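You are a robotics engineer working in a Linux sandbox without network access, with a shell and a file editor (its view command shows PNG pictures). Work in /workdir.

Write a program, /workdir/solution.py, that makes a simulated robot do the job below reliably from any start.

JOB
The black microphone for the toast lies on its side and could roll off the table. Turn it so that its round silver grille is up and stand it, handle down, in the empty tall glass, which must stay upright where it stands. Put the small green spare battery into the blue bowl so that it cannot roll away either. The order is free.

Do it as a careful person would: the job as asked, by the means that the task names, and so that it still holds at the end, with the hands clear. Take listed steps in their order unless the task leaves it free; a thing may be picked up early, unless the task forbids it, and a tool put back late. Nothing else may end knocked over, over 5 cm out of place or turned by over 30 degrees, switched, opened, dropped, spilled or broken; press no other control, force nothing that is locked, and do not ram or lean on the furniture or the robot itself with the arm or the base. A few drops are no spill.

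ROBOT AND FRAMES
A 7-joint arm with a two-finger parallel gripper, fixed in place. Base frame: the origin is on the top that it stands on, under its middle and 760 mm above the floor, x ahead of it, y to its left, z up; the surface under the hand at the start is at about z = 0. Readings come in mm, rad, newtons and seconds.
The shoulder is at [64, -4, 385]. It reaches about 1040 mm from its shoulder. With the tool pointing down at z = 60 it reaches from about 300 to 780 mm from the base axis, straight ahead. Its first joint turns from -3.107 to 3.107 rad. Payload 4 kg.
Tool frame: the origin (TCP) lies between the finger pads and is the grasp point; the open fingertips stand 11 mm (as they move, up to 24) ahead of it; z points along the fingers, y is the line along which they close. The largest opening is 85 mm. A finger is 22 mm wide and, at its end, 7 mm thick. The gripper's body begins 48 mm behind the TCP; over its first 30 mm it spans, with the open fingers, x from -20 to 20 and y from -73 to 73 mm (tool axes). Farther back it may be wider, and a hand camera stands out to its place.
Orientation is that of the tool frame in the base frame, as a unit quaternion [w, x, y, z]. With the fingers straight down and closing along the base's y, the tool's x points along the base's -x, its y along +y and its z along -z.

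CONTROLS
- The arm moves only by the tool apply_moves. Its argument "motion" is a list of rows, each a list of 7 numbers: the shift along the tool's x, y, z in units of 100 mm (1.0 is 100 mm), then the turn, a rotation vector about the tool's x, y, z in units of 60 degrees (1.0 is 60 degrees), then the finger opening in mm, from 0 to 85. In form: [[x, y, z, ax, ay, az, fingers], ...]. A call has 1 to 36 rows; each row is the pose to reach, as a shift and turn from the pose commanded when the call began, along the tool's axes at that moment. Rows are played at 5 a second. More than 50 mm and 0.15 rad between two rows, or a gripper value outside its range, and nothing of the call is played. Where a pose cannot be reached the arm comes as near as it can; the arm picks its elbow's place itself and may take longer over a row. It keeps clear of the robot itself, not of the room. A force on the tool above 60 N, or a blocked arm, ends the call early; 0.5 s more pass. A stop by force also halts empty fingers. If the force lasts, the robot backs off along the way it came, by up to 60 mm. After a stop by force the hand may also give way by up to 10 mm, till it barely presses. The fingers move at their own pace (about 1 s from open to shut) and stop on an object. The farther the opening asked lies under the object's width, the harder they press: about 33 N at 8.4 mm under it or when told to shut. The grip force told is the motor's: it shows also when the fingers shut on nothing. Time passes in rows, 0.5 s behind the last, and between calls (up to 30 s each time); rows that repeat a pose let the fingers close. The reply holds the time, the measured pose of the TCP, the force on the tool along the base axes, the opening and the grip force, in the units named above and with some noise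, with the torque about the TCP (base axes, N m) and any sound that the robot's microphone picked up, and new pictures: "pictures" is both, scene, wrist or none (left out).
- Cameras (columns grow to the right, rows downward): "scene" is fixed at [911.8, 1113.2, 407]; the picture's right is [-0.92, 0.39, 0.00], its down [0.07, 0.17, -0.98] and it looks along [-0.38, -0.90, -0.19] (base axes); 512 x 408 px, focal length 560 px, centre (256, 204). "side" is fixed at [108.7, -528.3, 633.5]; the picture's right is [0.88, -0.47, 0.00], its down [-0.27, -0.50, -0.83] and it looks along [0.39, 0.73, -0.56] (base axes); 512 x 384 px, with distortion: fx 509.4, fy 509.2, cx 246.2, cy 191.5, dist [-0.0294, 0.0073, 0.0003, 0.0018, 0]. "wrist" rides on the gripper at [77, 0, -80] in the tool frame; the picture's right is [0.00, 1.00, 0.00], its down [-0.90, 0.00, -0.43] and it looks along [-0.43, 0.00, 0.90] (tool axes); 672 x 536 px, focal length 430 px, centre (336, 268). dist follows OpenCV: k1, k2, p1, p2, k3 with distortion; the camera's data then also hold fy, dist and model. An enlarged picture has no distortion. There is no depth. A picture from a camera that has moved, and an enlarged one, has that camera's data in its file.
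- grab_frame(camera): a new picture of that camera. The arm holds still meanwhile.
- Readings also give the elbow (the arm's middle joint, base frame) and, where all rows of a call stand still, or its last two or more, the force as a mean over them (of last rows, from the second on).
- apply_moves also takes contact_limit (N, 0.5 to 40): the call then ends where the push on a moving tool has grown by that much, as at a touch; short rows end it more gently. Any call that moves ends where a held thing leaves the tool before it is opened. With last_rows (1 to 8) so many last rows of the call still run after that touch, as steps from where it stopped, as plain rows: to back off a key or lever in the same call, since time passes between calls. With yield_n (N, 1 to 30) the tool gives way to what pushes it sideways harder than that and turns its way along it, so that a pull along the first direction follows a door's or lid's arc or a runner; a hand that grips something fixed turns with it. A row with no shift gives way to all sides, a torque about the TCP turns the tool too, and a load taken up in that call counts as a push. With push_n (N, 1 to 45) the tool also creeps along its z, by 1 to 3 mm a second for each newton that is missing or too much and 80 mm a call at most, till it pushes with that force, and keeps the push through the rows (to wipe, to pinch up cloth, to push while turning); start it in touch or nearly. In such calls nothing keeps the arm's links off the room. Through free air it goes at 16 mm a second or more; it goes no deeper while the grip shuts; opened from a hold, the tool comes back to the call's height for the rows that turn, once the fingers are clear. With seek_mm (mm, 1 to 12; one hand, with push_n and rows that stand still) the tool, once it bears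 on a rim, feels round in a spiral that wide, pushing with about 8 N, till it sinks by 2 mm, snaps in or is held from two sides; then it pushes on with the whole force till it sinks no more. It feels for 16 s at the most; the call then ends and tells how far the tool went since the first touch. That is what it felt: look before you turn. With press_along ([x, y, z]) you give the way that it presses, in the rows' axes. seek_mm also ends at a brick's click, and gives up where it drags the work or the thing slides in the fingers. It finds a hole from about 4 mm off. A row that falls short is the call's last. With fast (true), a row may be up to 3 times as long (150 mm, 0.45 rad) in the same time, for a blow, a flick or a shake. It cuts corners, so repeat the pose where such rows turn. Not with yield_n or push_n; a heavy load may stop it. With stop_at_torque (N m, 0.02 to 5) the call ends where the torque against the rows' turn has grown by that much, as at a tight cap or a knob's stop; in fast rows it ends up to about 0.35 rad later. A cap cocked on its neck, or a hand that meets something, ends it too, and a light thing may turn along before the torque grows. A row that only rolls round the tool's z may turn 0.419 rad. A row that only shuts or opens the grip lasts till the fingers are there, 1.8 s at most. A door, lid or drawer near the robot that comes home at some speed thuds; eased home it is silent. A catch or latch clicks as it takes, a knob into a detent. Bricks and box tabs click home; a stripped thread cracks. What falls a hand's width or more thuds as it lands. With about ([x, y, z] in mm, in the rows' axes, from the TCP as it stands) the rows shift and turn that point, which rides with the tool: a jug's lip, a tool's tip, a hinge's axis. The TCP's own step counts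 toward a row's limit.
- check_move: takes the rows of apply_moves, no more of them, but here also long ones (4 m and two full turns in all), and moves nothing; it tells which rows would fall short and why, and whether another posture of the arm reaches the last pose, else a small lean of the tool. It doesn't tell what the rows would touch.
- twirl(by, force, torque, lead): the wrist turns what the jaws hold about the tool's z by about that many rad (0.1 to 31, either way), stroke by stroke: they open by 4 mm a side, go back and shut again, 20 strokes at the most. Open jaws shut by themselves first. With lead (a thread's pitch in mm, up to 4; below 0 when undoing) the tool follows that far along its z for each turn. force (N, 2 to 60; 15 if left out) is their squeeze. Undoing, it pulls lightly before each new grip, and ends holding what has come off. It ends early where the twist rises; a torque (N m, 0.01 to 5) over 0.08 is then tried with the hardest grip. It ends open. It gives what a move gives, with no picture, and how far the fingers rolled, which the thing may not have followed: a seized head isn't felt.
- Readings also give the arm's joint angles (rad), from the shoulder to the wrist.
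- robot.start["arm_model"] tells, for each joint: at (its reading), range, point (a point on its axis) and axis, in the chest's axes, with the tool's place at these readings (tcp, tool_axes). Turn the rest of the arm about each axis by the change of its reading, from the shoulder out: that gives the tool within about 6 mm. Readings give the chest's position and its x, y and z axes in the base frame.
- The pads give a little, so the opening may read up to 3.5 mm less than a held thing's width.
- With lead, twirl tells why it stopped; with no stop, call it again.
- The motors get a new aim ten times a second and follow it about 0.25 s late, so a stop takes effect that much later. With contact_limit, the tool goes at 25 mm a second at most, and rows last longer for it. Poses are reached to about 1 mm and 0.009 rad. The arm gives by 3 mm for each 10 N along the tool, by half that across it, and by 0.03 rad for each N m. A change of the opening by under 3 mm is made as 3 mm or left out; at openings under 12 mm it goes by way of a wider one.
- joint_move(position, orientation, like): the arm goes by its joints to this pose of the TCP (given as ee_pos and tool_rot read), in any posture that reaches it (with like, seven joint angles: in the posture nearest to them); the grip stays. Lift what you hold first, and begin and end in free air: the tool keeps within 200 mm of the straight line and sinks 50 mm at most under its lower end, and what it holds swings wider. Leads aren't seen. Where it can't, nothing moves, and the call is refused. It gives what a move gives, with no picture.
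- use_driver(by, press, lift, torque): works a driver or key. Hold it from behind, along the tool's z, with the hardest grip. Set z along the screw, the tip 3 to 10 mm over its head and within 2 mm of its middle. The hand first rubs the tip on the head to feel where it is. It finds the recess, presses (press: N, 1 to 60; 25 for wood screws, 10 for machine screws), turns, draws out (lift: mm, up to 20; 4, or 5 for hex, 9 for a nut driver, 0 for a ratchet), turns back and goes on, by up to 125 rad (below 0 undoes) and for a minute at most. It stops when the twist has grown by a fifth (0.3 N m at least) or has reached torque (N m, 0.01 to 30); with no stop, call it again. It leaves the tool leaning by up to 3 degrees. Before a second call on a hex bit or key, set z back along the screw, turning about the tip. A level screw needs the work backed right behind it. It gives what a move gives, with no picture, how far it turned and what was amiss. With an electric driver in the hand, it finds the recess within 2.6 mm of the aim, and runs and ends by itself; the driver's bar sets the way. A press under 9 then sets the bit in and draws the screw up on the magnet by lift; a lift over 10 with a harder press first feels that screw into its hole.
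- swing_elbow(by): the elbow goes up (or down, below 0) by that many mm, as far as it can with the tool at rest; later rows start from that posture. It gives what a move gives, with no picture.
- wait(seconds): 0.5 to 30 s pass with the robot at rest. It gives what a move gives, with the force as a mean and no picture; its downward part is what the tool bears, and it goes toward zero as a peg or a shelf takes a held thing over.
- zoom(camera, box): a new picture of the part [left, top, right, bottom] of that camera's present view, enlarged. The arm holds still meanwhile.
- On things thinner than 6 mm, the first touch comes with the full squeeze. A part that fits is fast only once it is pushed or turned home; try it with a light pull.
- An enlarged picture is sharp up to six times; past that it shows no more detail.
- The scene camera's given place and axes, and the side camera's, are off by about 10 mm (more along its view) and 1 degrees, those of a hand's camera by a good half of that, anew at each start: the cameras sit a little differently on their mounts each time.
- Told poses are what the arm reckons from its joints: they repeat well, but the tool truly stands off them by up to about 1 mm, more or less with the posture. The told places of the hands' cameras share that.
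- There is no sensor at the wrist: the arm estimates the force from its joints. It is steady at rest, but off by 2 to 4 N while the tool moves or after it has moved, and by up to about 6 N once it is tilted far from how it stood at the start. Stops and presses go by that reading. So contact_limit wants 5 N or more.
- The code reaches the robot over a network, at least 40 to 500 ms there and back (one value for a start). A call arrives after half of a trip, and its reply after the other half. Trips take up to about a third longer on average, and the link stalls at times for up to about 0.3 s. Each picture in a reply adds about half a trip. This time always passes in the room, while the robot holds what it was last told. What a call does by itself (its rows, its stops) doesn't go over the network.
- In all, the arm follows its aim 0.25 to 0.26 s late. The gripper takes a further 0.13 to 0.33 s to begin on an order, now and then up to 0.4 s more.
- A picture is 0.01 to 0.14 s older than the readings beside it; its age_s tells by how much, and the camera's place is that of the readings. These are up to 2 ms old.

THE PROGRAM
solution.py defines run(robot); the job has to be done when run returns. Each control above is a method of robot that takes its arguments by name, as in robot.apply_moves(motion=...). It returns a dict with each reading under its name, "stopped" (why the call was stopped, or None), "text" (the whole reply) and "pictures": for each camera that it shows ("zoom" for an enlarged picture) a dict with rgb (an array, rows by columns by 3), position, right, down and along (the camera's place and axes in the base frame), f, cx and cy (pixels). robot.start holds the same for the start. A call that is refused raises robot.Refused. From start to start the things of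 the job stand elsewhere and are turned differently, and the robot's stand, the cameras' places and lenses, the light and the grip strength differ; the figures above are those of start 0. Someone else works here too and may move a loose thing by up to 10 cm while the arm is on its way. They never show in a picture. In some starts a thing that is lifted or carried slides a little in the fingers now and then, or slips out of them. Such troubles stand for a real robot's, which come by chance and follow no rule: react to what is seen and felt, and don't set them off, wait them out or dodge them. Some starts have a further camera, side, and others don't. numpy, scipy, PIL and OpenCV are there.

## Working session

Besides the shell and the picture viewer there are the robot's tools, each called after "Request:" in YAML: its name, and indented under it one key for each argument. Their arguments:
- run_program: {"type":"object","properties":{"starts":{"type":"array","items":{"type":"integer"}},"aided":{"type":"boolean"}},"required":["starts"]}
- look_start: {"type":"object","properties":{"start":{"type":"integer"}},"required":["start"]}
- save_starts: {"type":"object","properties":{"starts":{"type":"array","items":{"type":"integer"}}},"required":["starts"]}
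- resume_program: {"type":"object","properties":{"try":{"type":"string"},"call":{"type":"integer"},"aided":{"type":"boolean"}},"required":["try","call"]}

Start 0 reads:
clock: 0.0
ee_pos: [353.5, 364.0, 294.6]
tool_rot: [0.0, 0.001, 1.0, 0.0]
ft_force: [0.0, 0.0, 0.0]
moment: [0.0, 0.0, 0.0]
opening: 85.1
grasp_force: 0.0
joint angles: [0.799, 0.485, -0.134, 1.602, 0.072, 1.059, 2.187]
elbow: [199.9, 136.0, 757.0]
chest position: [0.1, 0.0, 384.8]
chest axes: [[1.0, -0.0002, 0.0], [0.0002, 1.0, 0.0], [0.0, 0.0, 1.0]]
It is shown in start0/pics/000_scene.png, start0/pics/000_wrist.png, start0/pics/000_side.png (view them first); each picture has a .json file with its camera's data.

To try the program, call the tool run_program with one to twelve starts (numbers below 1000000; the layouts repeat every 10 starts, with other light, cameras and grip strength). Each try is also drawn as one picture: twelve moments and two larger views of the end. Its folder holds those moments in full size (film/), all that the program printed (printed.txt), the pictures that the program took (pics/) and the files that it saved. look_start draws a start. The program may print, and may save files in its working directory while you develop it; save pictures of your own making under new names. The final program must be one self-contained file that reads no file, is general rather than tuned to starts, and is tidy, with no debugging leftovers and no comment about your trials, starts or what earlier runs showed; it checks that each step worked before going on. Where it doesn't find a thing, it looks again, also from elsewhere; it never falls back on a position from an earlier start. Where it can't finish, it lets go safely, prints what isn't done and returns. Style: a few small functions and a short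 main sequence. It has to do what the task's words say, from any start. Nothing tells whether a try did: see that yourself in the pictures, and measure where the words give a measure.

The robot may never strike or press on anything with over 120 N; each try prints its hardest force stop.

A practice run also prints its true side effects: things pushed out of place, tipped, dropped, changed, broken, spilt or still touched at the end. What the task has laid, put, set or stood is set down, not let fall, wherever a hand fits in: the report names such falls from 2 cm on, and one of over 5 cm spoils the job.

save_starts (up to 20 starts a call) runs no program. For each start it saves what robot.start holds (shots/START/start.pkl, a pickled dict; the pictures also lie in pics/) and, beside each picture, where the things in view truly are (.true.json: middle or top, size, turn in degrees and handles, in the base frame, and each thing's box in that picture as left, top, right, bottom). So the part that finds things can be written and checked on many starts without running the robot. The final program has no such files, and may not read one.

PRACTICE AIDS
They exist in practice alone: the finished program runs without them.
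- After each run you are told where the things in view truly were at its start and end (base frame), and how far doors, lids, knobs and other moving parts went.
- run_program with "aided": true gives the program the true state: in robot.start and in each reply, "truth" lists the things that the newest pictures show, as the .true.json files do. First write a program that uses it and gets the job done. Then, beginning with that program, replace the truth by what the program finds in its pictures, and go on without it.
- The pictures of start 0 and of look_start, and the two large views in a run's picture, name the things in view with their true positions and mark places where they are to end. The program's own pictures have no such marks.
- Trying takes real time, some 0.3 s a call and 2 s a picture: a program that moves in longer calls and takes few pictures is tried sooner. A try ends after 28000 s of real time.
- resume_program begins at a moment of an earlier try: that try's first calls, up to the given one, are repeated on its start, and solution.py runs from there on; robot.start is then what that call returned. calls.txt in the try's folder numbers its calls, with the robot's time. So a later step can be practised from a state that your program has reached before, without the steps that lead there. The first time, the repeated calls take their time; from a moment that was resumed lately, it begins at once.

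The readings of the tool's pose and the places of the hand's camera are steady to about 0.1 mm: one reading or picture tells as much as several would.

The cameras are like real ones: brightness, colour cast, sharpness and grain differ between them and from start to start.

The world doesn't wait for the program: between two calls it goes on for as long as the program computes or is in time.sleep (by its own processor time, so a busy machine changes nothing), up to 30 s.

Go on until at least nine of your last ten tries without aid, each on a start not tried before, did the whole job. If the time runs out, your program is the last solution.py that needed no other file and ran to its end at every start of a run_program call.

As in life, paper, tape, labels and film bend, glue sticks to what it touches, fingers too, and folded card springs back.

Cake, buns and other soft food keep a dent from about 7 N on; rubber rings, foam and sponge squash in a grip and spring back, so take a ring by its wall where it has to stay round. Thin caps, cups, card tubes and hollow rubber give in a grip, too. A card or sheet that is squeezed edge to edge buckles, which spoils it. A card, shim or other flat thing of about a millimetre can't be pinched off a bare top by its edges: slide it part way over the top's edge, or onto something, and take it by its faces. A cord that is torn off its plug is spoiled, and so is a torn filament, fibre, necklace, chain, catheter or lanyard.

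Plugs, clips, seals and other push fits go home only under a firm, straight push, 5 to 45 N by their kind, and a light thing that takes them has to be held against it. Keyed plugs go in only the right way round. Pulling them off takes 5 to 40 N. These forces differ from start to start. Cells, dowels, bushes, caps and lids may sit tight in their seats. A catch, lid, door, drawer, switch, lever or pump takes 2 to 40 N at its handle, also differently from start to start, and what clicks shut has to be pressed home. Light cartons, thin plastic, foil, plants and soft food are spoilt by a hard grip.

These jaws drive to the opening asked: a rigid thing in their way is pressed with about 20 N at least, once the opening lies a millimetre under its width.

```bash
cd /workdir; ls -laR . | head -50; cat start0/pics/*.json; nproc; free -g; python3 -c "import cv2,scipy,numpy;print(cv2.__version__,scipy.__version__,numpy.__version__)"; pip list 2>/dev/null
```

```text
.:
total 16
drwxr-xr-x  4 agent agent 4096 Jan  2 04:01 .
drwxr-xr-x 22 root  root  4096 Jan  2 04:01 ..
drwxr-xr-x  2 agent agent 4096 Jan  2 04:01 pics
drwxr-xr-x  3 agent agent 4096 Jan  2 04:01 start0

./pics:
total 8
drwxr-xr-x 2 agent agent 4096 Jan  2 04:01 .
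drwxr-xr-x 4 agent agent 4096 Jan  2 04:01 ..

./start0:
total 12
drwxr-xr-x 3 agent agent 4096 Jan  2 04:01 .
drwxr-xr-x 4 agent agent 4096 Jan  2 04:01 ..
drwxr-xr-x 2 agent agent 4096 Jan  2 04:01 pics

./start0/pics:
total 1168
drwxr-xr-x 2 agent agent   4096 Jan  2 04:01 .
drwxr-xr-x 3 agent agent   4096 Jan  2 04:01 ..
-rw-r--r-- 1 agent agent    195 Jan  1  1970 000_scene.json
-rw-r--r-- 1 agent agent 322986 Jan  1  1970 000_scene.png
-rw-r--r-- 1 agent agent    271 Jan  1  1970 000_side.json
-rw-r--r-- 1 agent agent 329235 Jan  1  1970 000_side.png
-rw-r--r-- 1 agent agent    193 Jan  1  1970 000_wrist.json
-rw-r--r-- 1 agent agent 518918 Jan  1  1970 000_wrist.png
{"position": [911.8, 1113.2, 407.0], "right": [-0.9203, 0.3913, 0.0], "down": [0.0733, 0.1724, -0.9823], "along": [-0.3844, -0.904, -0.1873], "f": 560.5, "cx": 256.0, "cy": 204.0, "age_s": 0.087}{"position": [108.7, -528.3, 633.5], "right": [0.8803, -0.4745, 0.0], "down": [-0.2674, -0.496, -0.8261], "along": [0.392, 0.7272, -0.5635], "f": 509.4, "cx": 246.2, "cy": 191.5, "fy": 509.2, "dist": [-0.0294, 0.0073, 0.0003, 0.0018, 0], "model": "radial", "age_s": 0.08}{"position": [275.9, 364.5, 373.5], "right": [0.002, 1.0, -0.0009], "down": [0.9025, -0.0014, 0.4307], "along": [0.4307, -0.0017, -0.9025], "f": 429.6, "cx": 336.0, "cy": 268.0, "age_s": 0.091}2
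               total        used        free      shared  buff/cache   available
Mem:               3           0           3           0           0           3
Swap:              0           0           0
4.12.0 1.16.1 2.3.5
```

View /workdir/start0/pics/000_scene.png

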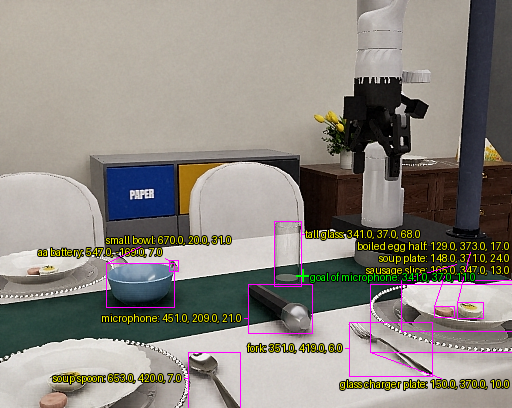

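View /workdir/start0/pics/000_wrist.png

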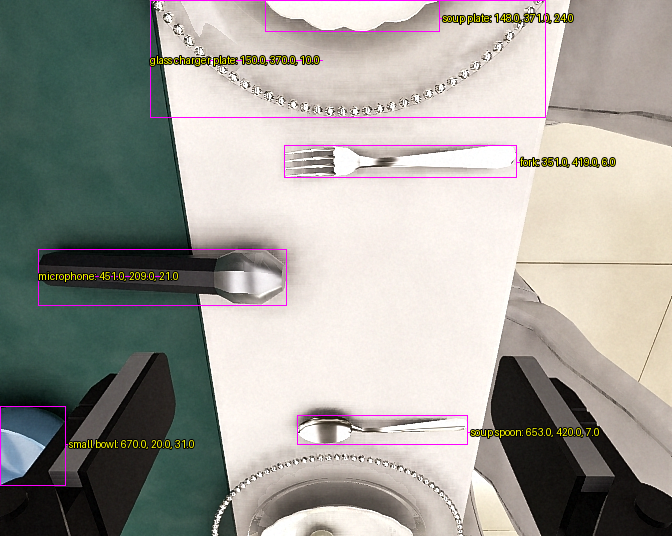

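View /workdir/start0/pics/000_side.png

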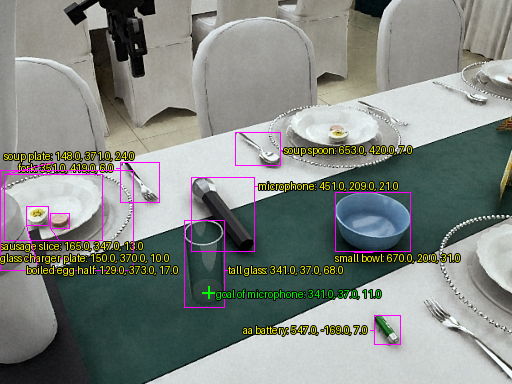

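Request:
save_starts:
  starts: [0,1,2,3,4,5,6,7,8,9,10,11,12,13,14,15,16,17,18,19]

```text
shots/0: start.pkl, pics/000_scene.true.json, pics/000_wrist.true.json, pics/000_side.true.json
shots/1: start.pkl, pics/000_scene.true.json, pics/000_wrist.true.json, pics/000_side.true.json
shots/2: start.pkl, pics/000_scene.true.json, pics/000_wrist.true.json, pics/000_side.true.json
shots/3: start.pkl, pics/000_scene.true.json, pics/000_wrist.true.json, pics/000_side.true.json
shots/4: start.pkl, pics/000_scene.true.json, pics/000_wrist.true.json, pics/000_side.true.json
shots/5: start.pkl, pics/000_scene.true.json, pics/000_wrist.true.json, pics/000_side.true.json
shots/6: start.pkl, pics/000_scene.true.json, pics/000_wrist.true.json, pics/000_side.true.json
shots/7: start.pkl, pics/000_scene.true.json, pics/000_wrist.true.json, pics/000_side.true.json
shots/8: start.pkl, pics/000_scene.true.json, pics/000_wrist.true.json, pics/000_side.true.json
shots/9: start.pkl, pics/000_scene.true.json, pics/000_wrist.true.json, pics/000_side.true.json
shots/10: start.pkl, pics/000_scene.true.json, pics/000_wrist.true.json, pics/000_side.true.json
shots/11: start.pkl, pics/000_scene.true.json, pics/000_wrist.true.json, pics/000_side.true.json
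shots/12: start.pkl, pics/000_scene.true.json, pics/000_wrist.true.json, pics/000_side.true.json
shots/13: start.pkl, pics/000_scene.true.json, pics/000_wrist.true.json, pics/000_side.true.json
shots/14: start.pkl, pics/000_scene.true.json, pics/000_wrist.true.json, pics/000_side.true.json
shots/15: start.pkl, pics/000_scene.true.json, pics/000_wrist.true.json, pics/000_side.true.json
shots/16: start.pkl, pics/000_scene.true.json, pics/000_wrist.true.json, pics/000_side.true.json
shots/17: start.pkl, pics/000_scene.true.json, pics/000_wrist.true.json, pics/000_side.true.json
shots/18: start.pkl, pics/000_scene.true.json, pics/000_wrist.true.json, pics/000_side.true.json
shots/19: start.pkl, pics/000_scene.true.json, pics/000_wrist.true.json, pics/000_side.true.json
```

```bash
cd /workdir; ls shots/0 shots/0/pics; cat shots/0/pics/000_side.true.json; echo; python3 -c "
import pickle
d=pickle.load(open('shots/0/start.pkl','rb'))
for k,v in d.items():
    if k=='pictures':
        for c,p in v.items(): print(c,{a:(b if a!='rgb' else b.shape) for a,b in p.items()})
    else: print(k,repr(v))
"
```

```text
shots/0:
pics
start.pkl

shots/0/pics:
000_scene.json
000_scene.png
000_scene.true.json
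000_side.json
000_side.png
000_side.true.json
000_wrist.json
000_wrist.png
000_wrist.true.json
{"time_s": 0.0, "things": [{"name": "microphone", "centre": [451.0, 209.0, 21.0], "size": [50.0, 50.0, 218.0], "yaw": 180.0, "tilt": 87, "foot_top_z": [-13.0, 55.0], "box": [191, 177, 254, 251]}, {"name": "glass", "top": [341.0, 37.0, 11.0], "size": [38.0, 38.0], "yaw": -157.0}, {"name": "aa battery", "centre": [547.0, -169.0, 7.0], "size": [50.0, 14.0, 15.0], "yaw": 82.0, "tilt": 0, "foot_top_z": [0.0, 15.0], "box": [374, 315, 400, 344]}, {"name": "small bowl", "centre": [670.0, 20.0, 31.0], "size": [136.0, 136.0, 61.0], "yaw": -90.0, "tilt": 0, "foot_top_z": [0.0, 62.0], "box": [335, 192, 410, 251]}, {"name": "fork", "centre": [351.0, 419.0, 6.0], "size": [195.0, 25.0, 12.0], "yaw": -88.0, "tilt": 0, "foot_top_z": [0.0, 12.0], "box": [120, 162, 159, 202]}, {"name": "sausage slice", "centre": [165.0, 347.0, 13.0], "size": [35.0, 35.0, 10.0], "yaw": -90.0, "tilt": 0, "foot_top_z": [8.0, 18.0], "box": [50, 213, 69, 228]}, {"name": "soup plate", "centre": [148.0, 371.0, 24.0], "size": [216.0, 205.0, 40.0], "yaw": -1.0, "tilt": 0, "foot_top_z": [4.0, 44.0], "box": [4, 174, 102, 240]}, {"name": "glass charger plate", "centre": [150.0, 370.0, 10.0], "size": [334.0, 318.0, 21.0], "yaw": 96.0, "tilt": 0, "foot_top_z": [0.0, 21.0], "box": [0, 170, 133, 270]}, {"name": "boiled egg half", "centre": [129.0, 373.0, 17.0], "size": [54.0, 41.0, 18.0], "yaw": -98.0, "tilt": 0, "foot_top_z": [8.0, 26.0], "box": [26, 206, 48, 225]}, {"name": "tall glass", "centre": [341.0, 37.0, 68.0], "size": [61.0, 61.0, 135.0], "yaw": -157.0, "tilt": 0, "foot_top_z": [0.0, 135.0], "box": [184, 220, 224, 307]}, {"name": "soup spoon", "centre": [653.0, 420.0, 7.0], "size": [195.0, 43.0, 13.0], "yaw": -90.0, "tilt":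 0, "foot_top_z": [0.0, 13.0], "box": [235, 132, 280, 165]}]}
stopped None
text 'clock: 0.0\nee_pos: [353.5, 364.0, 294.6]\ntool_rot: [0.0, 0.001, 1.0, 0.0]\nft_force: [0.0, 0.0, 0.0]\nmoment: [0.0, 0.0, 0.0]\nopening: 85.1\ngrasp_force: 0.0\njoint angles: [0.799, 0.485, -0.134, 1.602, 0.072, 1.059, 2.187]\nelbow: [199.9, 136.0, 757.0]\nchest position: [0.1, 0.0, 384.8]\nchest axes: [[1.0, -0.0002, 0.0], [0.0002, 1.0, 0.0], [0.0, 0.0, 1.0]]'
clock 0.0
ee_pos [353.5, 364.0, 294.6]
tool_rot [0.0, 0.001, 1.0, 0.0]
ft_force [0.0, 0.0, 0.0]
moment [0.0, 0.0, 0.0]
opening 85.1
grasp_force 0.0
joint angles [0.799, 0.485, -0.134, 1.602, 0.072, 1.059, 2.187]
elbow [199.9, 136.0, 757.0]
chest position [0.1, 0.0, 384.8]
chest axes [[1.0, -0.0002, 0.0], [0.0002, 1.0, 0.0], [0.0, 0.0, 1.0]]
scene {'position': array([ 911.8, 1113.2,  407. ]), 'right': array([-0.9203,  0.3913,  0.    ]), 'down': array([ 0.0733,  0.1724, -0.9823]), 'along': array([-0.3844, -0.904 , -0.1873]), 'f': 560.5, 'cx': 256.0, 'cy': 204.0, 'age_s': 0.087, 'rgb': (408, 512, 3)}
wrist {'position': array([275.9, 364.5, 373.5]), 'right': array([ 2.e-03,  1.e+00, -9.e-04]), 'down': array([ 0.9025, -0.0014,  0.4307]), 'along': array([ 0.4307, -0.0017, -0.9025]), 'f': 429.6, 'cx': 336.0, 'cy': 268.0, 'age_s': 0.091, 'rgb': (536, 672, 3)}
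side {'position': array([ 108.7, -528.3,  633.5]), 'right': array([ 0.8803, -0.4745,  0.    ]), 'down': array([-0.2674, -0.496 , -0.8261]), 'along': array([ 0.392 ,  0.7272, -0.5635]), 'f': 509.4, 'cx': 246.2, 'cy': 191.5, 'fy': 509.2, 'dist': array([-0.0294,  0.0073,  0.0003,  0.0018,  0.    ]), 'model': 'radial', 'age_s': 0.08, 'rgb': (384, 512, 3)}
arm_model {'at': [0.79954, 0.48485, -0.13509, 1.60151, 0.07191, 1.06011, 2.18637], 'range': [[-3.05433, 3.05433], [-2.19911, 2.19911], [-3.05433, 3.05433], [0.03491, 2.53073], [-3.05433, 3.05433], [-2.04204, 2.04204], [-3.05433, 3.05433]], 'point': [[60.0, 0.0, -128.3], [63.9, -3.7, 0.0], [136.8, 62.1, 186.2], [200.1, 136.3, 372.7], [300.1, 288.5, 271.2], [353.4, 364.0, 219.4], [353.2, 364.1, 51.9]], 'axis': [[0.0, 0.0, 1.0], [-0.717, 0.697, 0.0], [-0.3249, -0.3342, -0.8847], [-0.7936, 0.6052, 0.0628], [-0.5042, -0.7119, 0.4889], [-0.816, 0.5781, 0.0001], [0.0002, 0.0, 1.0]], 'slides': [False, False, False, False, False, False, False], 'tcp': [353.2, 364.1, -90.1], 'tool_axes': [[-1.0, 0.0007, 0.0002], [0.0007, 1.0, 0.0], [-0.0002, 0.0, -1.0]]}
```

```bash
cd /workdir; cat > mont.py <<'E'
import sys,cv2,numpy as np
def mont(files,out,cols,w=None):
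    ims=[cv2.imread(f) if isinstance(f,str) else f for f in files]
    ims=[i for i in ims if i is not None]
    w=w or ims[0].shape[1]
    ims=[cv2.resize(i,(w,int(i.shape[0]*w/i.shape[1])),interpolation=cv2.INTER_AREA if w<i.shape[1] else cv2.INTER_CUBIC) for i in ims]
    h=max(i.shape[0] for i in ims)
    ims=[np.pad(i,((0,h-i.shape[0]),(0,0),(0,0))) for i in ims]
    while len(ims)%cols: ims.append(np.zeros_like(ims[0]))
    cv2.imwrite(out,np.vstack([np.hstack(ims[i:i+cols]) for i in range(0,len(ims),cols)]))
if __name__=='__main__':
    mont(sys.argv[4:],sys.argv[1],int(sys.argv[2]),int(sys.argv[3]))
E
mkdir -p v
python3 mont.py v/scene.png 4 480 $(for i in 0 1 2 3 4 5 6 7 8 9 10 11; do echo shots/$i/pics/000_scene.png; done)
python3 mont.py v/side.png 4 480 $(for i in 0 1 2 3 4 5 6 7 8 9 10 11; do echo shots/$i/pics/000_side.png; done)
python3 mont.py v/wrist.png 4 480 $(for i in 0 1 2 3 4 5 6 7 8 9 10 11; do echo shots/$i/pics/000_wrist.png; done)

```

```text
(no output)
```

View /workdir/v/scene.png

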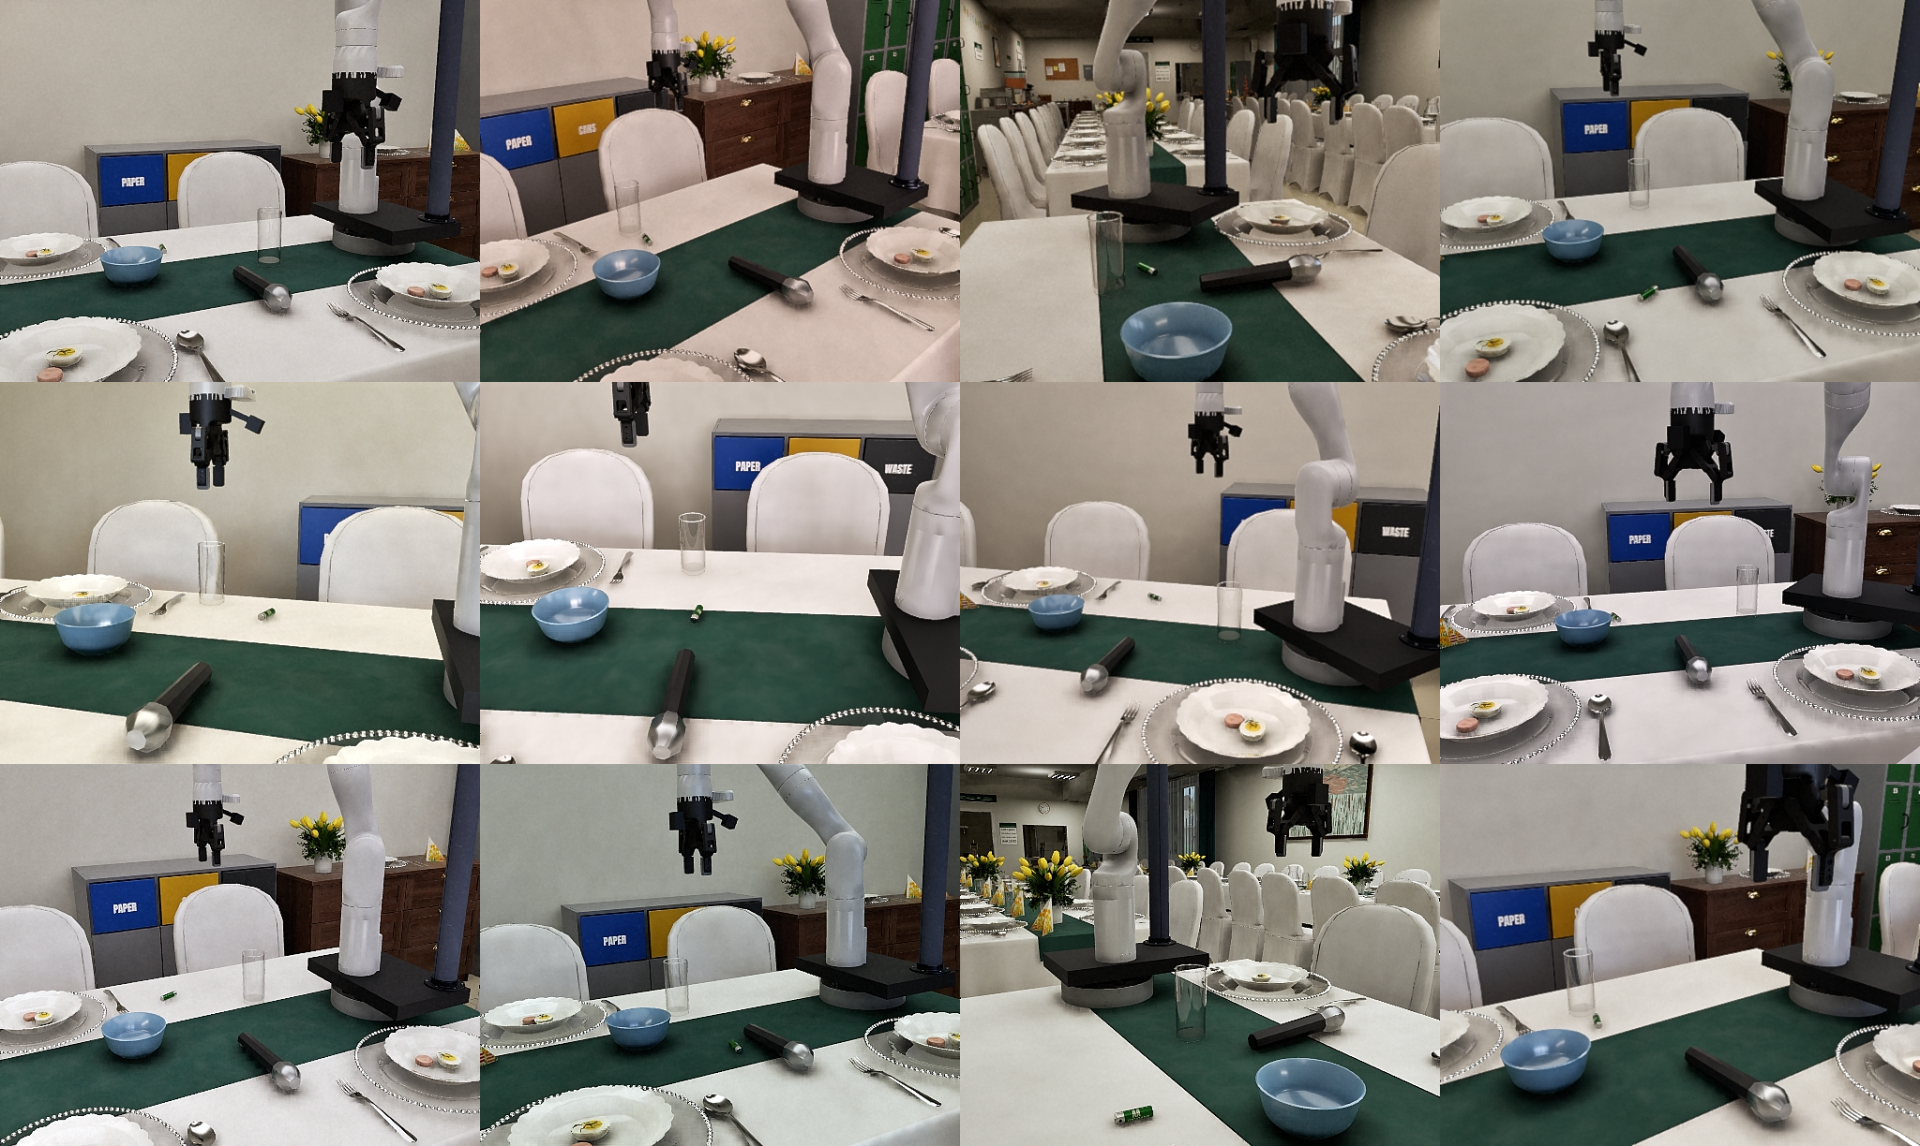

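View /workdir/v/side.png

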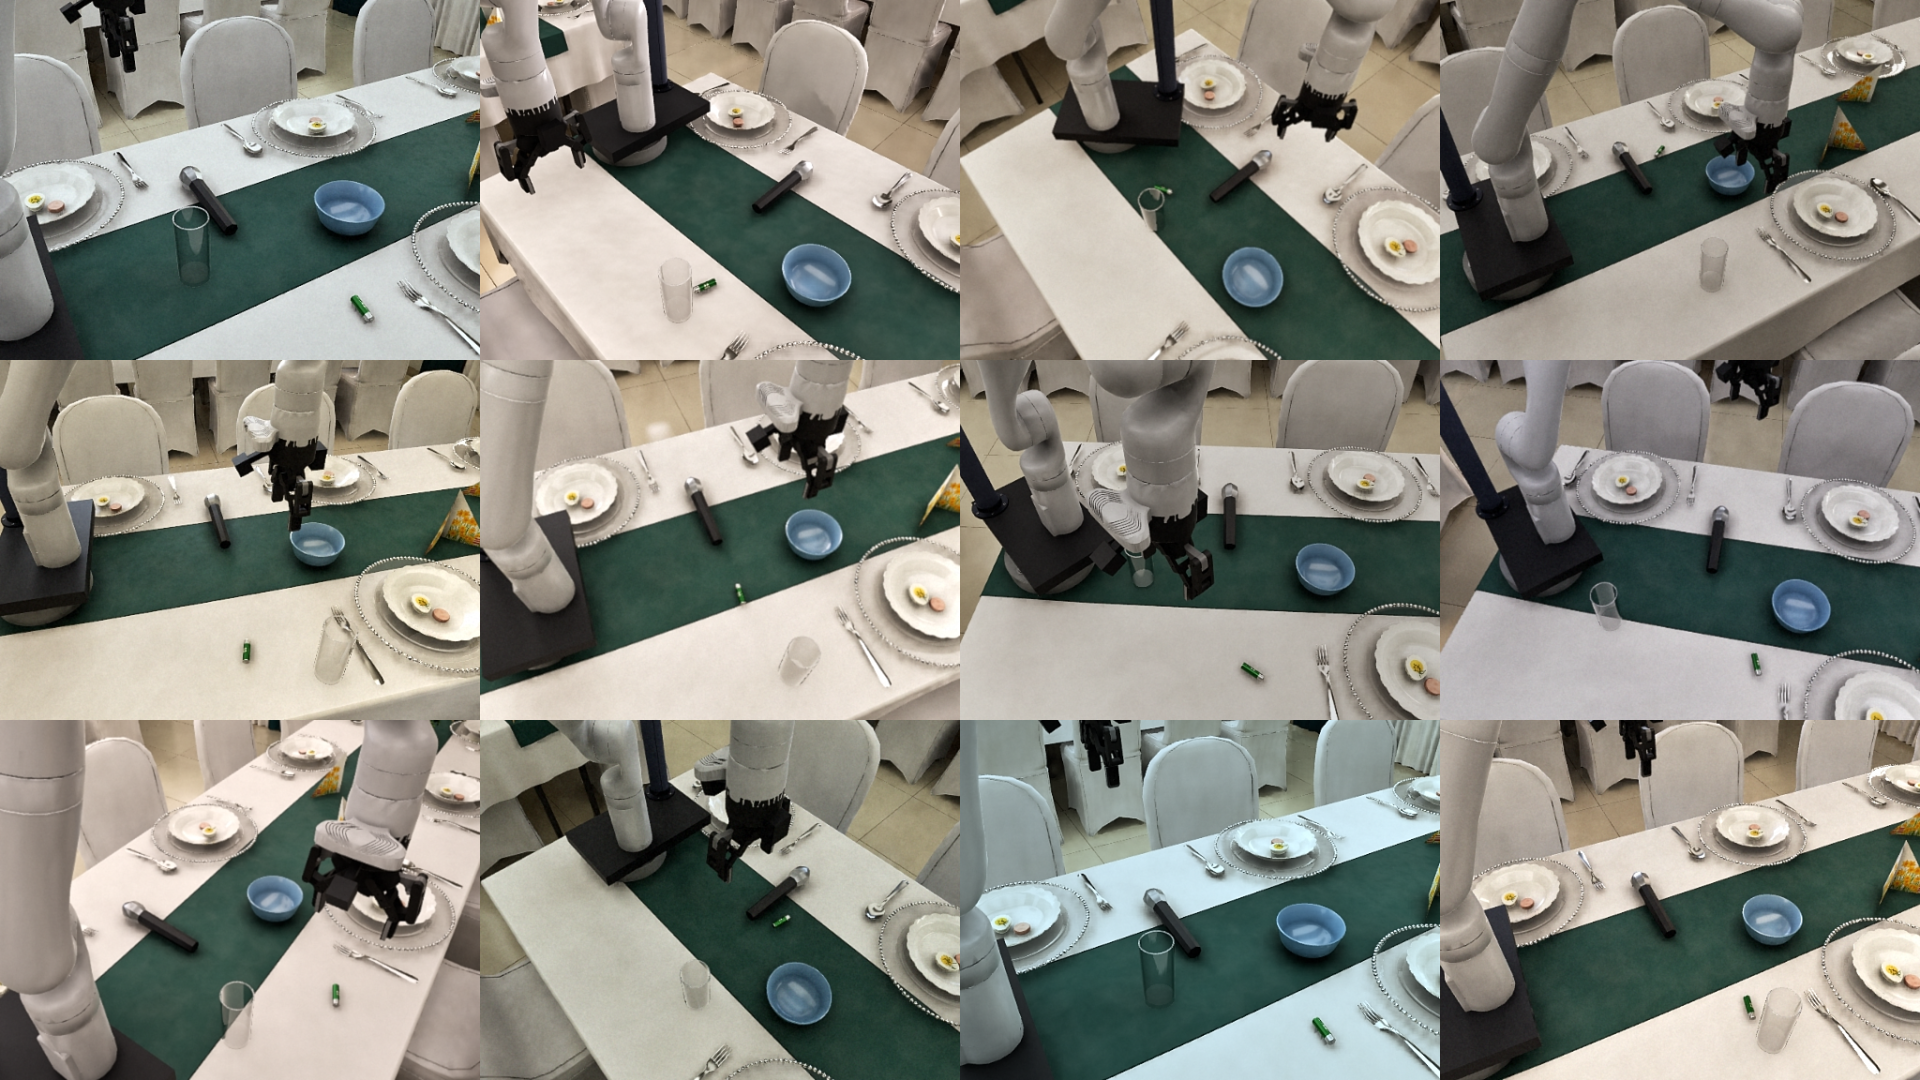

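View /workdir/v/wrist.png

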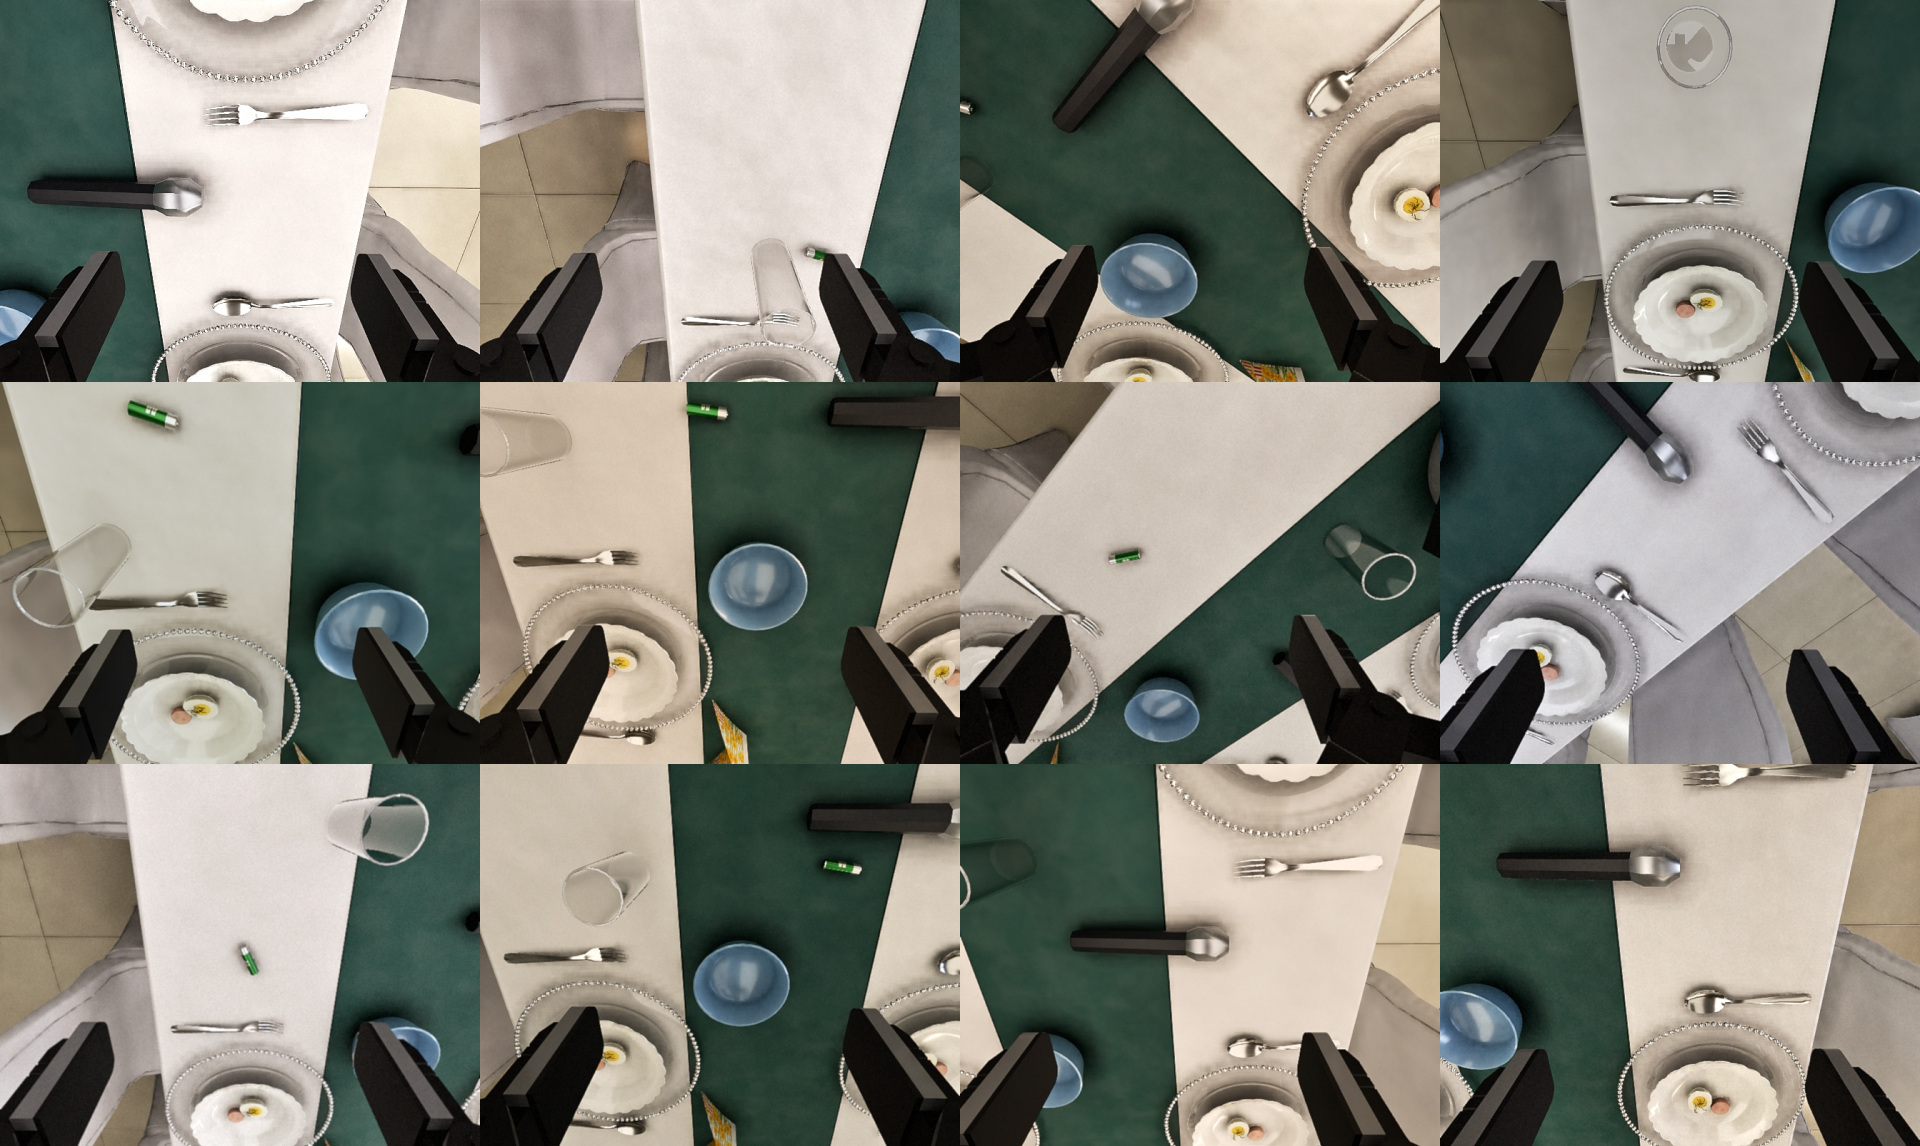

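```bash
cd /workdir; cat > truth.py <<'E'
import json,glob,pickle
def truth(s):
    T={}
    for f in sorted(glob.glob(f'shots/{s}/pics/*.true.json')):
        for t in json.load(open(f))['things']:
            T.setdefault((t['name'],tuple(t.get('centre',t.get('top')))),t)
    return list(T.values())
if __name__=='__main__':
  for s in range(20):
    d=pickle.load(open(f'shots/{s}/start.pkl','rb'))
    print(s,d['ee_pos'],d['tool_rot'],d['chest position'],list(d['pictures']),[ (round(p['f']),p['rgb'].shape[:2]) for p in d['pictures'].values()], d['pictures']['scene']['position'],d['pictures']['side']['position'])
    for t in truth(s):
        if t['name'] in('microphone','aa battery','small bowl','tall glass','glass') or (s<10 and t['name'] not in ('fork','sausage slice','soup plate','glass charger plate','boiled egg half','soup spoon')):
            print('    ',t['name'],t.get('centre',t.get('top')),t['size'],t['yaw'],t.get('tilt'))
E
python3 truth.py
```

```text
0 [353.5, 364.0, 294.6] [0.0, 0.001, 1.0, 0.0] [0.1, 0.0, 384.8] ['scene', 'wrist', 'side'] [(560, (408, 512)), (430, (536, 672)), (509, (384, 512))] [ 911.8 1113.2  407. ] [ 108.7 -528.3  633.5]
     microphone [451.0, 209.0, 21.0] [50.0, 50.0, 218.0] 180.0 87
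     glass [341.0, 37.0, 11.0] [38.0, 38.0] -157.0 None
     aa battery [547.0, -169.0, 7.0] [50.0, 14.0, 15.0] 82.0 0
     small bowl [670.0, 20.0, 31.0] [136.0, 136.0, 61.0] -90.0 0
     tall glass [341.0, 37.0, 68.0] [61.0, 61.0, 135.0] -157.0 0
1 [314.5, -343.6, 289.9] [0.0, 0.001, 1.0, 0.0] [0.1, -0.1, 384.8] ['scene', 'wrist', 'side'] [(560, (408, 512)), (430, (536, 672)), (435, (384, 512))] [1162.9  818.3  586.2] [ 855.2 -521.9  732.7]
     microphone [451.0, 159.0, 21.0] [50.0, 50.0, 218.0] 180.0 87
     glass [515.0, -263.0, 11.0] [38.0, 38.0] 82.0 None
     aa battery [514.0, -189.0, 7.0] [50.0, 14.0, 15.0] 72.0 0
     small bowl [670.0, -30.0, 31.0] [136.0, 136.0, 61.0] -90.0 0
     tall glass [515.0, -263.0, 68.0] [61.0, 61.0, 135.0] 82.0 0
2 [237.4, 488.9, 303.5] [0.0, -0.002, 1.0, 0.001] [0.1, 0.1, 384.9] ['scene', 'wrist', 'side'] [(507, (408, 512)), (430, (536, 672)), (383, (384, 512))] [894.4 743.5 336.5] [697.7 293.3 864.5]
     microphone [171.0, 396.0, 21.0] [50.0, 50.0, 218.0] -135.0 87
     glass [321.0, 174.0, 11.0] [38.0, 38.0] 18.0 None
     aa battery [225.0, 182.0, 7.0] [50.0, 14.0, 15.0] -106.0 0
     small bowl [459.0, 417.0, 31.0] [136.0, 136.0, 61.0] -45.0 0
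     tall glass [321.0, 174.0, 68.0] [61.0, 61.0, 135.0] 18.0 0
3 [469.0, -298.1, 330.9] [0.0, 0.001, 1.0, 0.0] [0.0, -0.1, 384.9] ['scene', 'wrist', 'side'] [(560, (408, 512)), (430, (536, 672)), (509, (384, 512))] [ 759.2 1057.5  533. ] [  -4.8 -814.9  962. ]
     microphone [401.0, 159.0, 21.0] [50.0, 50.0, 218.0] 180.0 87
     glass [398.0, -287.0, 11.0] [38.0, 38.0] 105.0 None
     aa battery [513.0, 195.0, 7.0] [50.0, 14.0, 15.0] 35.0 0
     small bowl [620.0, -30.0, 31.0] [136.0, 136.0, 61.0] -90.0 0
     tall glass [398.0, -287.0, 68.0] [61.0, 61.0, 135.0] 105.0 0
4 [510.8, -185.5, 278.7] [0.0, 0.0, 1.0, 0.0] [0.1, 0.0, 384.8] ['scene', 'wrist', 'side'] [(560, (408, 512)), (430, (536, 672)), (412, (384, 512))] [207.8 728.9 322.6] [ 295.6 -712.1  677.7]
     microphone [451.0, 159.0, 21.0] [50.0, 50.0, 218.0] 180.0 87
     glass [567.0, -352.0, 11.0] [38.0, 38.0] 101.0 None
     aa battery [424.0, -275.0, 7.0] [50.0, 14.0, 15.0] -108.0 0
     small bowl [670.0, -30.0, 31.0] [136.0, 136.0, 61.0] -90.0 0
     tall glass [567.0, -352.0, 68.0] [61.0, 61.0, 135.0] 101.0 0
5 [537.8, -78.2, 355.9] [0.0, 0.0, 1.0, 0.0] [-0.1, -0.0, 384.9] ['scene', 'wrist', 'side'] [(502, (408, 512)), (430, (536, 672)), (417, (384, 512))] [346.8 714.2 492.3] [ 242.5 -460.   844. ]
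     microphone [451.0, 159.0, 21.0] [50.0, 50.0, 218.0] 180.0 87
     glass [480.0, -303.0, 11.0] [38.0, 38.0] -105.0 None
     aa battery [449.0, -99.0, 7.0] [50.0, 14.0, 15.0] -97.0 0
     small bowl [670.0, -30.0, 31.0] [136.0, 136.0, 61.0] -90.0 0
     tall glass [480.0, -303.0, 68.0] [61.0, 61.0, 135.0] -105.0 0
6 [45.7, -433.4, 367.3] [0.0, 0.0, 1.0, 0.0] [-0.1, 0.0, 385.0] ['scene', 'wrist', 'side'] [(560, (408, 512)), (430, (536, 672)), (420, (384, 512))] [791.4 741.6 537.4] [-138.8 -684.   819.4]
     microphone [431.0, -207.0, 21.0] [50.0, 50.0, 218.0] 135.0 87
     glass [131.0, -209.0, 11.0] [38.0, 38.0] -16.0 None
     aa battery [159.0, -544.0, 7.0] [50.0, 14.0, 15.0] 102.0 0
     small bowl [453.0, -495.0, 31.0] [136.0, 136.0, 61.0] -135.0 0
     tall glass [131.0, -209.0, 68.0] [61.0, 61.0, 135.0] -16.0 0
7 [525.2, -141.1, 373.9] [0.001, 0.0, 1.0, 0.0] [-0.0, 0.1, 384.7] ['scene', 'wrist', 'side'] [(560, (408, 512)), (430, (536, 672)), (403, (384, 512))] [1304.7  352.2  473.2] [ -49.  -670.5  862.5]
     microphone [431.0, -206.0, 21.0] [50.0, 50.0, 218.0] 135.0 87
     glass [65.0, -255.0, 11.0] [38.0, 38.0] 82.0 None
     aa battery [288.0, -536.0, 7.0] [50.0, 14.0, 15.0] 62.0 0
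     small bowl [453.0, -495.0, 31.0] [136.0, 136.0, 61.0] -135.0 0
8 [330.8, -286.7, 356.8] [0.0, 0.0, 1.0, 0.0] [-0.0, 0.1, 384.8] ['scene', 'wrist', 'side'] [(560, (408, 512)), (430, (536, 672)), (458, (384, 512))] [846.  973.7 558. ] [-103.5 -372.7  749.2]
     microphone [401.0, 159.0, 21.0] [50.0, 50.0, 218.0] 180.0 87
     glass [274.0, -146.0, 11.0] [38.0, 38.0] 45.0 None
     aa battery [466.0, -268.0, 7.0] [50.0, 14.0, 15.0] 25.0 0
     small bowl [620.0, -30.0, 31.0] [136.0, 136.0, 61.0] -90.0 0
     tall glass [274.0, -146.0, 68.0] [61.0, 61.0, 135.0] 45.0 0
9 [460.2, -7.4, 359.3] [0.001, 0.001, 1.0, 0.0] [0.0, -0.1, 384.9] ['scene', 'wrist', 'side'] [(560, (408, 512)), (430, (536, 672)), (388, (384, 512))] [ 923.6 1042.6  417.9] [ 713.8 -299.1  795. ]
     microphone [401.0, 209.0, 21.0] [50.0, 50.0, 218.0] 180.0 87
     glass [471.0, -136.0, 11.0] [38.0, 38.0] 145.0 None
     aa battery [461.0, 153.0, 7.0] [50.0, 14.0, 15.0] -99.0 0
     small bowl [620.0, 20.0, 31.0] [136.0, 136.0, 61.0] -90.0 0
     tall glass [471.0, -136.0, 68.0] [61.0, 61.0, 135.0] 145.0 0
10 [359.2, 271.6, 345.9] [0.0, 0.0, 1.0, 0.0] [-0.2, -0.1, 384.6] ['scene', 'wrist', 'side'] [(503, (408, 512)), (430, (536, 672)), (509, (384, 512))] [1069.8 -380.8  342.5] [ 100.1 -523.   651.6]
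     microphone [451.0, 209.0, 21.0] [50.0, 50.0, 218.0] 180.0 87
     glass [341.0, 37.0, 11.0] [38.0, 38.0] -157.0 None
     aa battery [547.0, -169.0, 7.0] [50.0, 14.0, 15.0] 82.0 0
     small bowl [670.0, 20.0, 31.0] [136.0, 136.0, 61.0] -90.0 0
     tall glass [341.0, 37.0, 68.0] [61.0, 61.0, 135.0] -157.0 0
11 [472.8, 267.9, 339.3] [0.0, 0.0, 1.0, 0.0] [-0.0, 0.0, 384.9] ['scene', 'wrist', 'side'] [(509, (408, 512)), (430, (536, 672)), (439, (384, 512))] [868.3 653.  404.6] [ 173.6 -515.1  739.3]
     microphone [451.0, 159.0, 21.0] [50.0, 50.0, 218.0] 180.0 87
     glass [515.0, -263.0, 11.0] [38.0, 38.0] 82.0 None
     aa battery [514.0, -189.0, 7.0] [50.0, 14.0, 15.0] 72.0 0
     small bowl [670.0, -30.0, 31.0] [136.0, 136.0, 61.0] -90.0 0
12 [300.5, 348.2, 346.8] [0.001, -0.002, 1.0, 0.0] [-0.1, -0.0, 384.7] ['scene', 'wrist', 'side'] [(522, (408, 512)), (430, (536, 672)), (509, (384, 512))] [ 581.6 -374.8  480.6] [-422.6  557.3 1160.6]
     microphone [171.0, 396.0, 21.0] [50.0, 50.0, 218.0] -135.0 87
     glass [321.0, 174.0, 11.0] [38.0, 38.0] 18.0 None
     aa battery [225.0, 182.0, 7.0] [50.0, 14.0, 15.0] -106.0 0
     small bowl [459.0, 417.0, 31.0] [136.0, 136.0, 61.0] -45.0 0
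     tall glass [321.0, 174.0, 68.0] [61.0, 61.0, 135.0] 18.0 0
13 [431.5, 153.2, 360.4] [0.0, 0.001, 1.0, 0.0] [0.1, -0.0, 384.7] ['scene', 'wrist', 'side'] [(545, (408, 512)), (430, (536, 672)), (417, (384, 512))] [760.  715.9 366.2] [ 938.7 -146.2  832.7]
     microphone [401.0, 159.0, 21.0] [50.0, 50.0, 218.0] 180.0 87
     glass [398.0, -287.0, 11.0] [38.0, 38.0] 105.0 None
     aa battery [513.0, 195.0, 7.0] [50.0, 14.0, 15.0] 35.0 0
     small bowl [620.0, -30.0, 31.0] [136.0, 136.0, 61.0] -90.0 0
14 [515.3, -172.1, 310.3] [0.0, 0.0, 1.0, 0.0] [0.1, -0.0, 384.9] ['scene', 'wrist', 'side'] [(560, (408, 512)), (430, (536, 672)), (412, (384, 512))] [821.7 992.7 610.6] [ 289.  -679.5  717.7]
     microphone [451.0, 159.0, 21.0] [50.0, 50.0, 218.0] 180.0 87
     glass [567.0, -352.0, 11.0] [38.0, 38.0] 101.0 None
     aa battery [424.0, -275.0, 7.0] [50.0, 14.0, 15.0] -108.0 0
     small bowl [670.0, -30.0, 31.0] [136.0, 136.0, 61.0] -90.0 0
     tall glass [567.0, -352.0, 68.0] [61.0, 61.0, 135.0] 101.0 0
15 [394.5, -399.4, 287.3] [0.0, 0.0, 1.0, 0.0] [-0.0, 0.3, 384.8] ['scene', 'wrist', 'side'] [(535, (408, 512)), (430, (536, 672)), (416, (384, 512))] [469.5 758.  318.3] [ 487.9 -695.6  741.6]
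     microphone [451.0, 159.0, 21.0] [50.0, 50.0, 218.0] 180.0 87
     glass [480.0, -303.0, 11.0] [38.0, 38.0] -105.0 None
     aa battery [449.0, -99.0, 7.0] [50.0, 14.0, 15.0] -97.0 0
     small bowl [670.0, -30.0, 31.0] [136.0, 136.0, 61.0] -90.0 0
     tall glass [480.0, -303.0, 68.0] [61.0, 61.0, 135.0] -105.0 0
16 [261.8, -361.4, 320.0] [0.0, 0.0, 1.0, 0.0] [0.2, 0.1, 384.7] ['scene', 'wrist', 'side'] [(442, (408, 512)), (430, (536, 672)), (500, (384, 512))] [-393.4 -793.7  330.3] [318.7 443.5 649.3]
     microphone [431.0, -206.0, 21.0] [50.0, 50.0, 218.0] 135.0 87
     glass [131.0, -209.0, 11.0] [38.0, 38.0] -16.0 None
     aa battery [159.0, -543.0, 7.0] [50.0, 14.0, 15.0] 102.0 0
     small bowl [453.0, -495.0, 31.0] [136.0, 136.0, 61.0] -135.0 0
     tall glass [131.0, -209.0, 68.0] [61.0, 61.0, 135.0] -16.0 0
17 [523.2, -148.2, 277.3] [0.001, 0.0, 1.0, 0.0] [0.0, 0.1, 384.8] ['scene', 'wrist', 'side'] [(403, (408, 512)), (430, (536, 672)), (509, (384, 512))] [-244.1 -903.7  319.9] [-575.8 -370.7 1047.9]
     microphone [431.0, -206.0, 21.0] [50.0, 50.0, 218.0] 135.0 87
     glass [65.0, -255.0, 11.0] [38.0, 38.0] 82.0 None
     aa battery [288.0, -536.0, 7.0] [50.0, 14.0, 15.0] 62.0 0
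     small bowl [453.0, -495.0, 31.0] [136.0, 136.0, 61.0] -135.0 0
18 [554.7, -28.6, 304.0] [0.0, 0.001, 1.0, 0.0] [0.1, -0.2, 384.7] ['scene', 'wrist', 'side'] [(512, (408, 512)), (430, (536, 672)), (464, (384, 512))] [ -11.2 -710.9  330. ] [417.5 665.9 635. ]
     microphone [401.0, 159.0, 21.0] [50.0, 50.0, 218.0] 180.0 87
     glass [274.0, -146.0, 11.0] [38.0, 38.0] 45.0 None
     aa battery [466.0, -268.0, 7.0] [50.0, 14.0, 15.0] 25.0 0
     small bowl [620.0, -30.0, 31.0] [136.0, 136.0, 61.0] -90.0 0
     tall glass [274.0, -146.0, 68.0] [61.0, 61.0, 135.0] 45.0 0
19 [496.9, 220.1, 273.2] [0.0, 0.0, 1.0, 0.0] [-0.0, -0.0, 384.9] ['scene', 'wrist', 'side'] [(560, (408, 512)), (430, (536, 672)), (394, (384, 512))] [ 86.5 720.8 428.2] [930.  -45.5 753.1]
     microphone [401.0, 209.0, 21.0] [50.0, 50.0, 218.0] 180.0 87
     glass [471.0, -136.0, 11.0] [38.0, 38.0] 145.0 None
     aa battery [461.0, 153.0, 7.0] [50.0, 14.0, 15.0] -99.0 0
     small bowl [620.0, 20.0, 31.0] [136.0, 136.0, 61.0] -90.0 0
     tall glass [471.0, -136.0, 68.0] [61.0, 61.0, 135.0] 145.0 0
```

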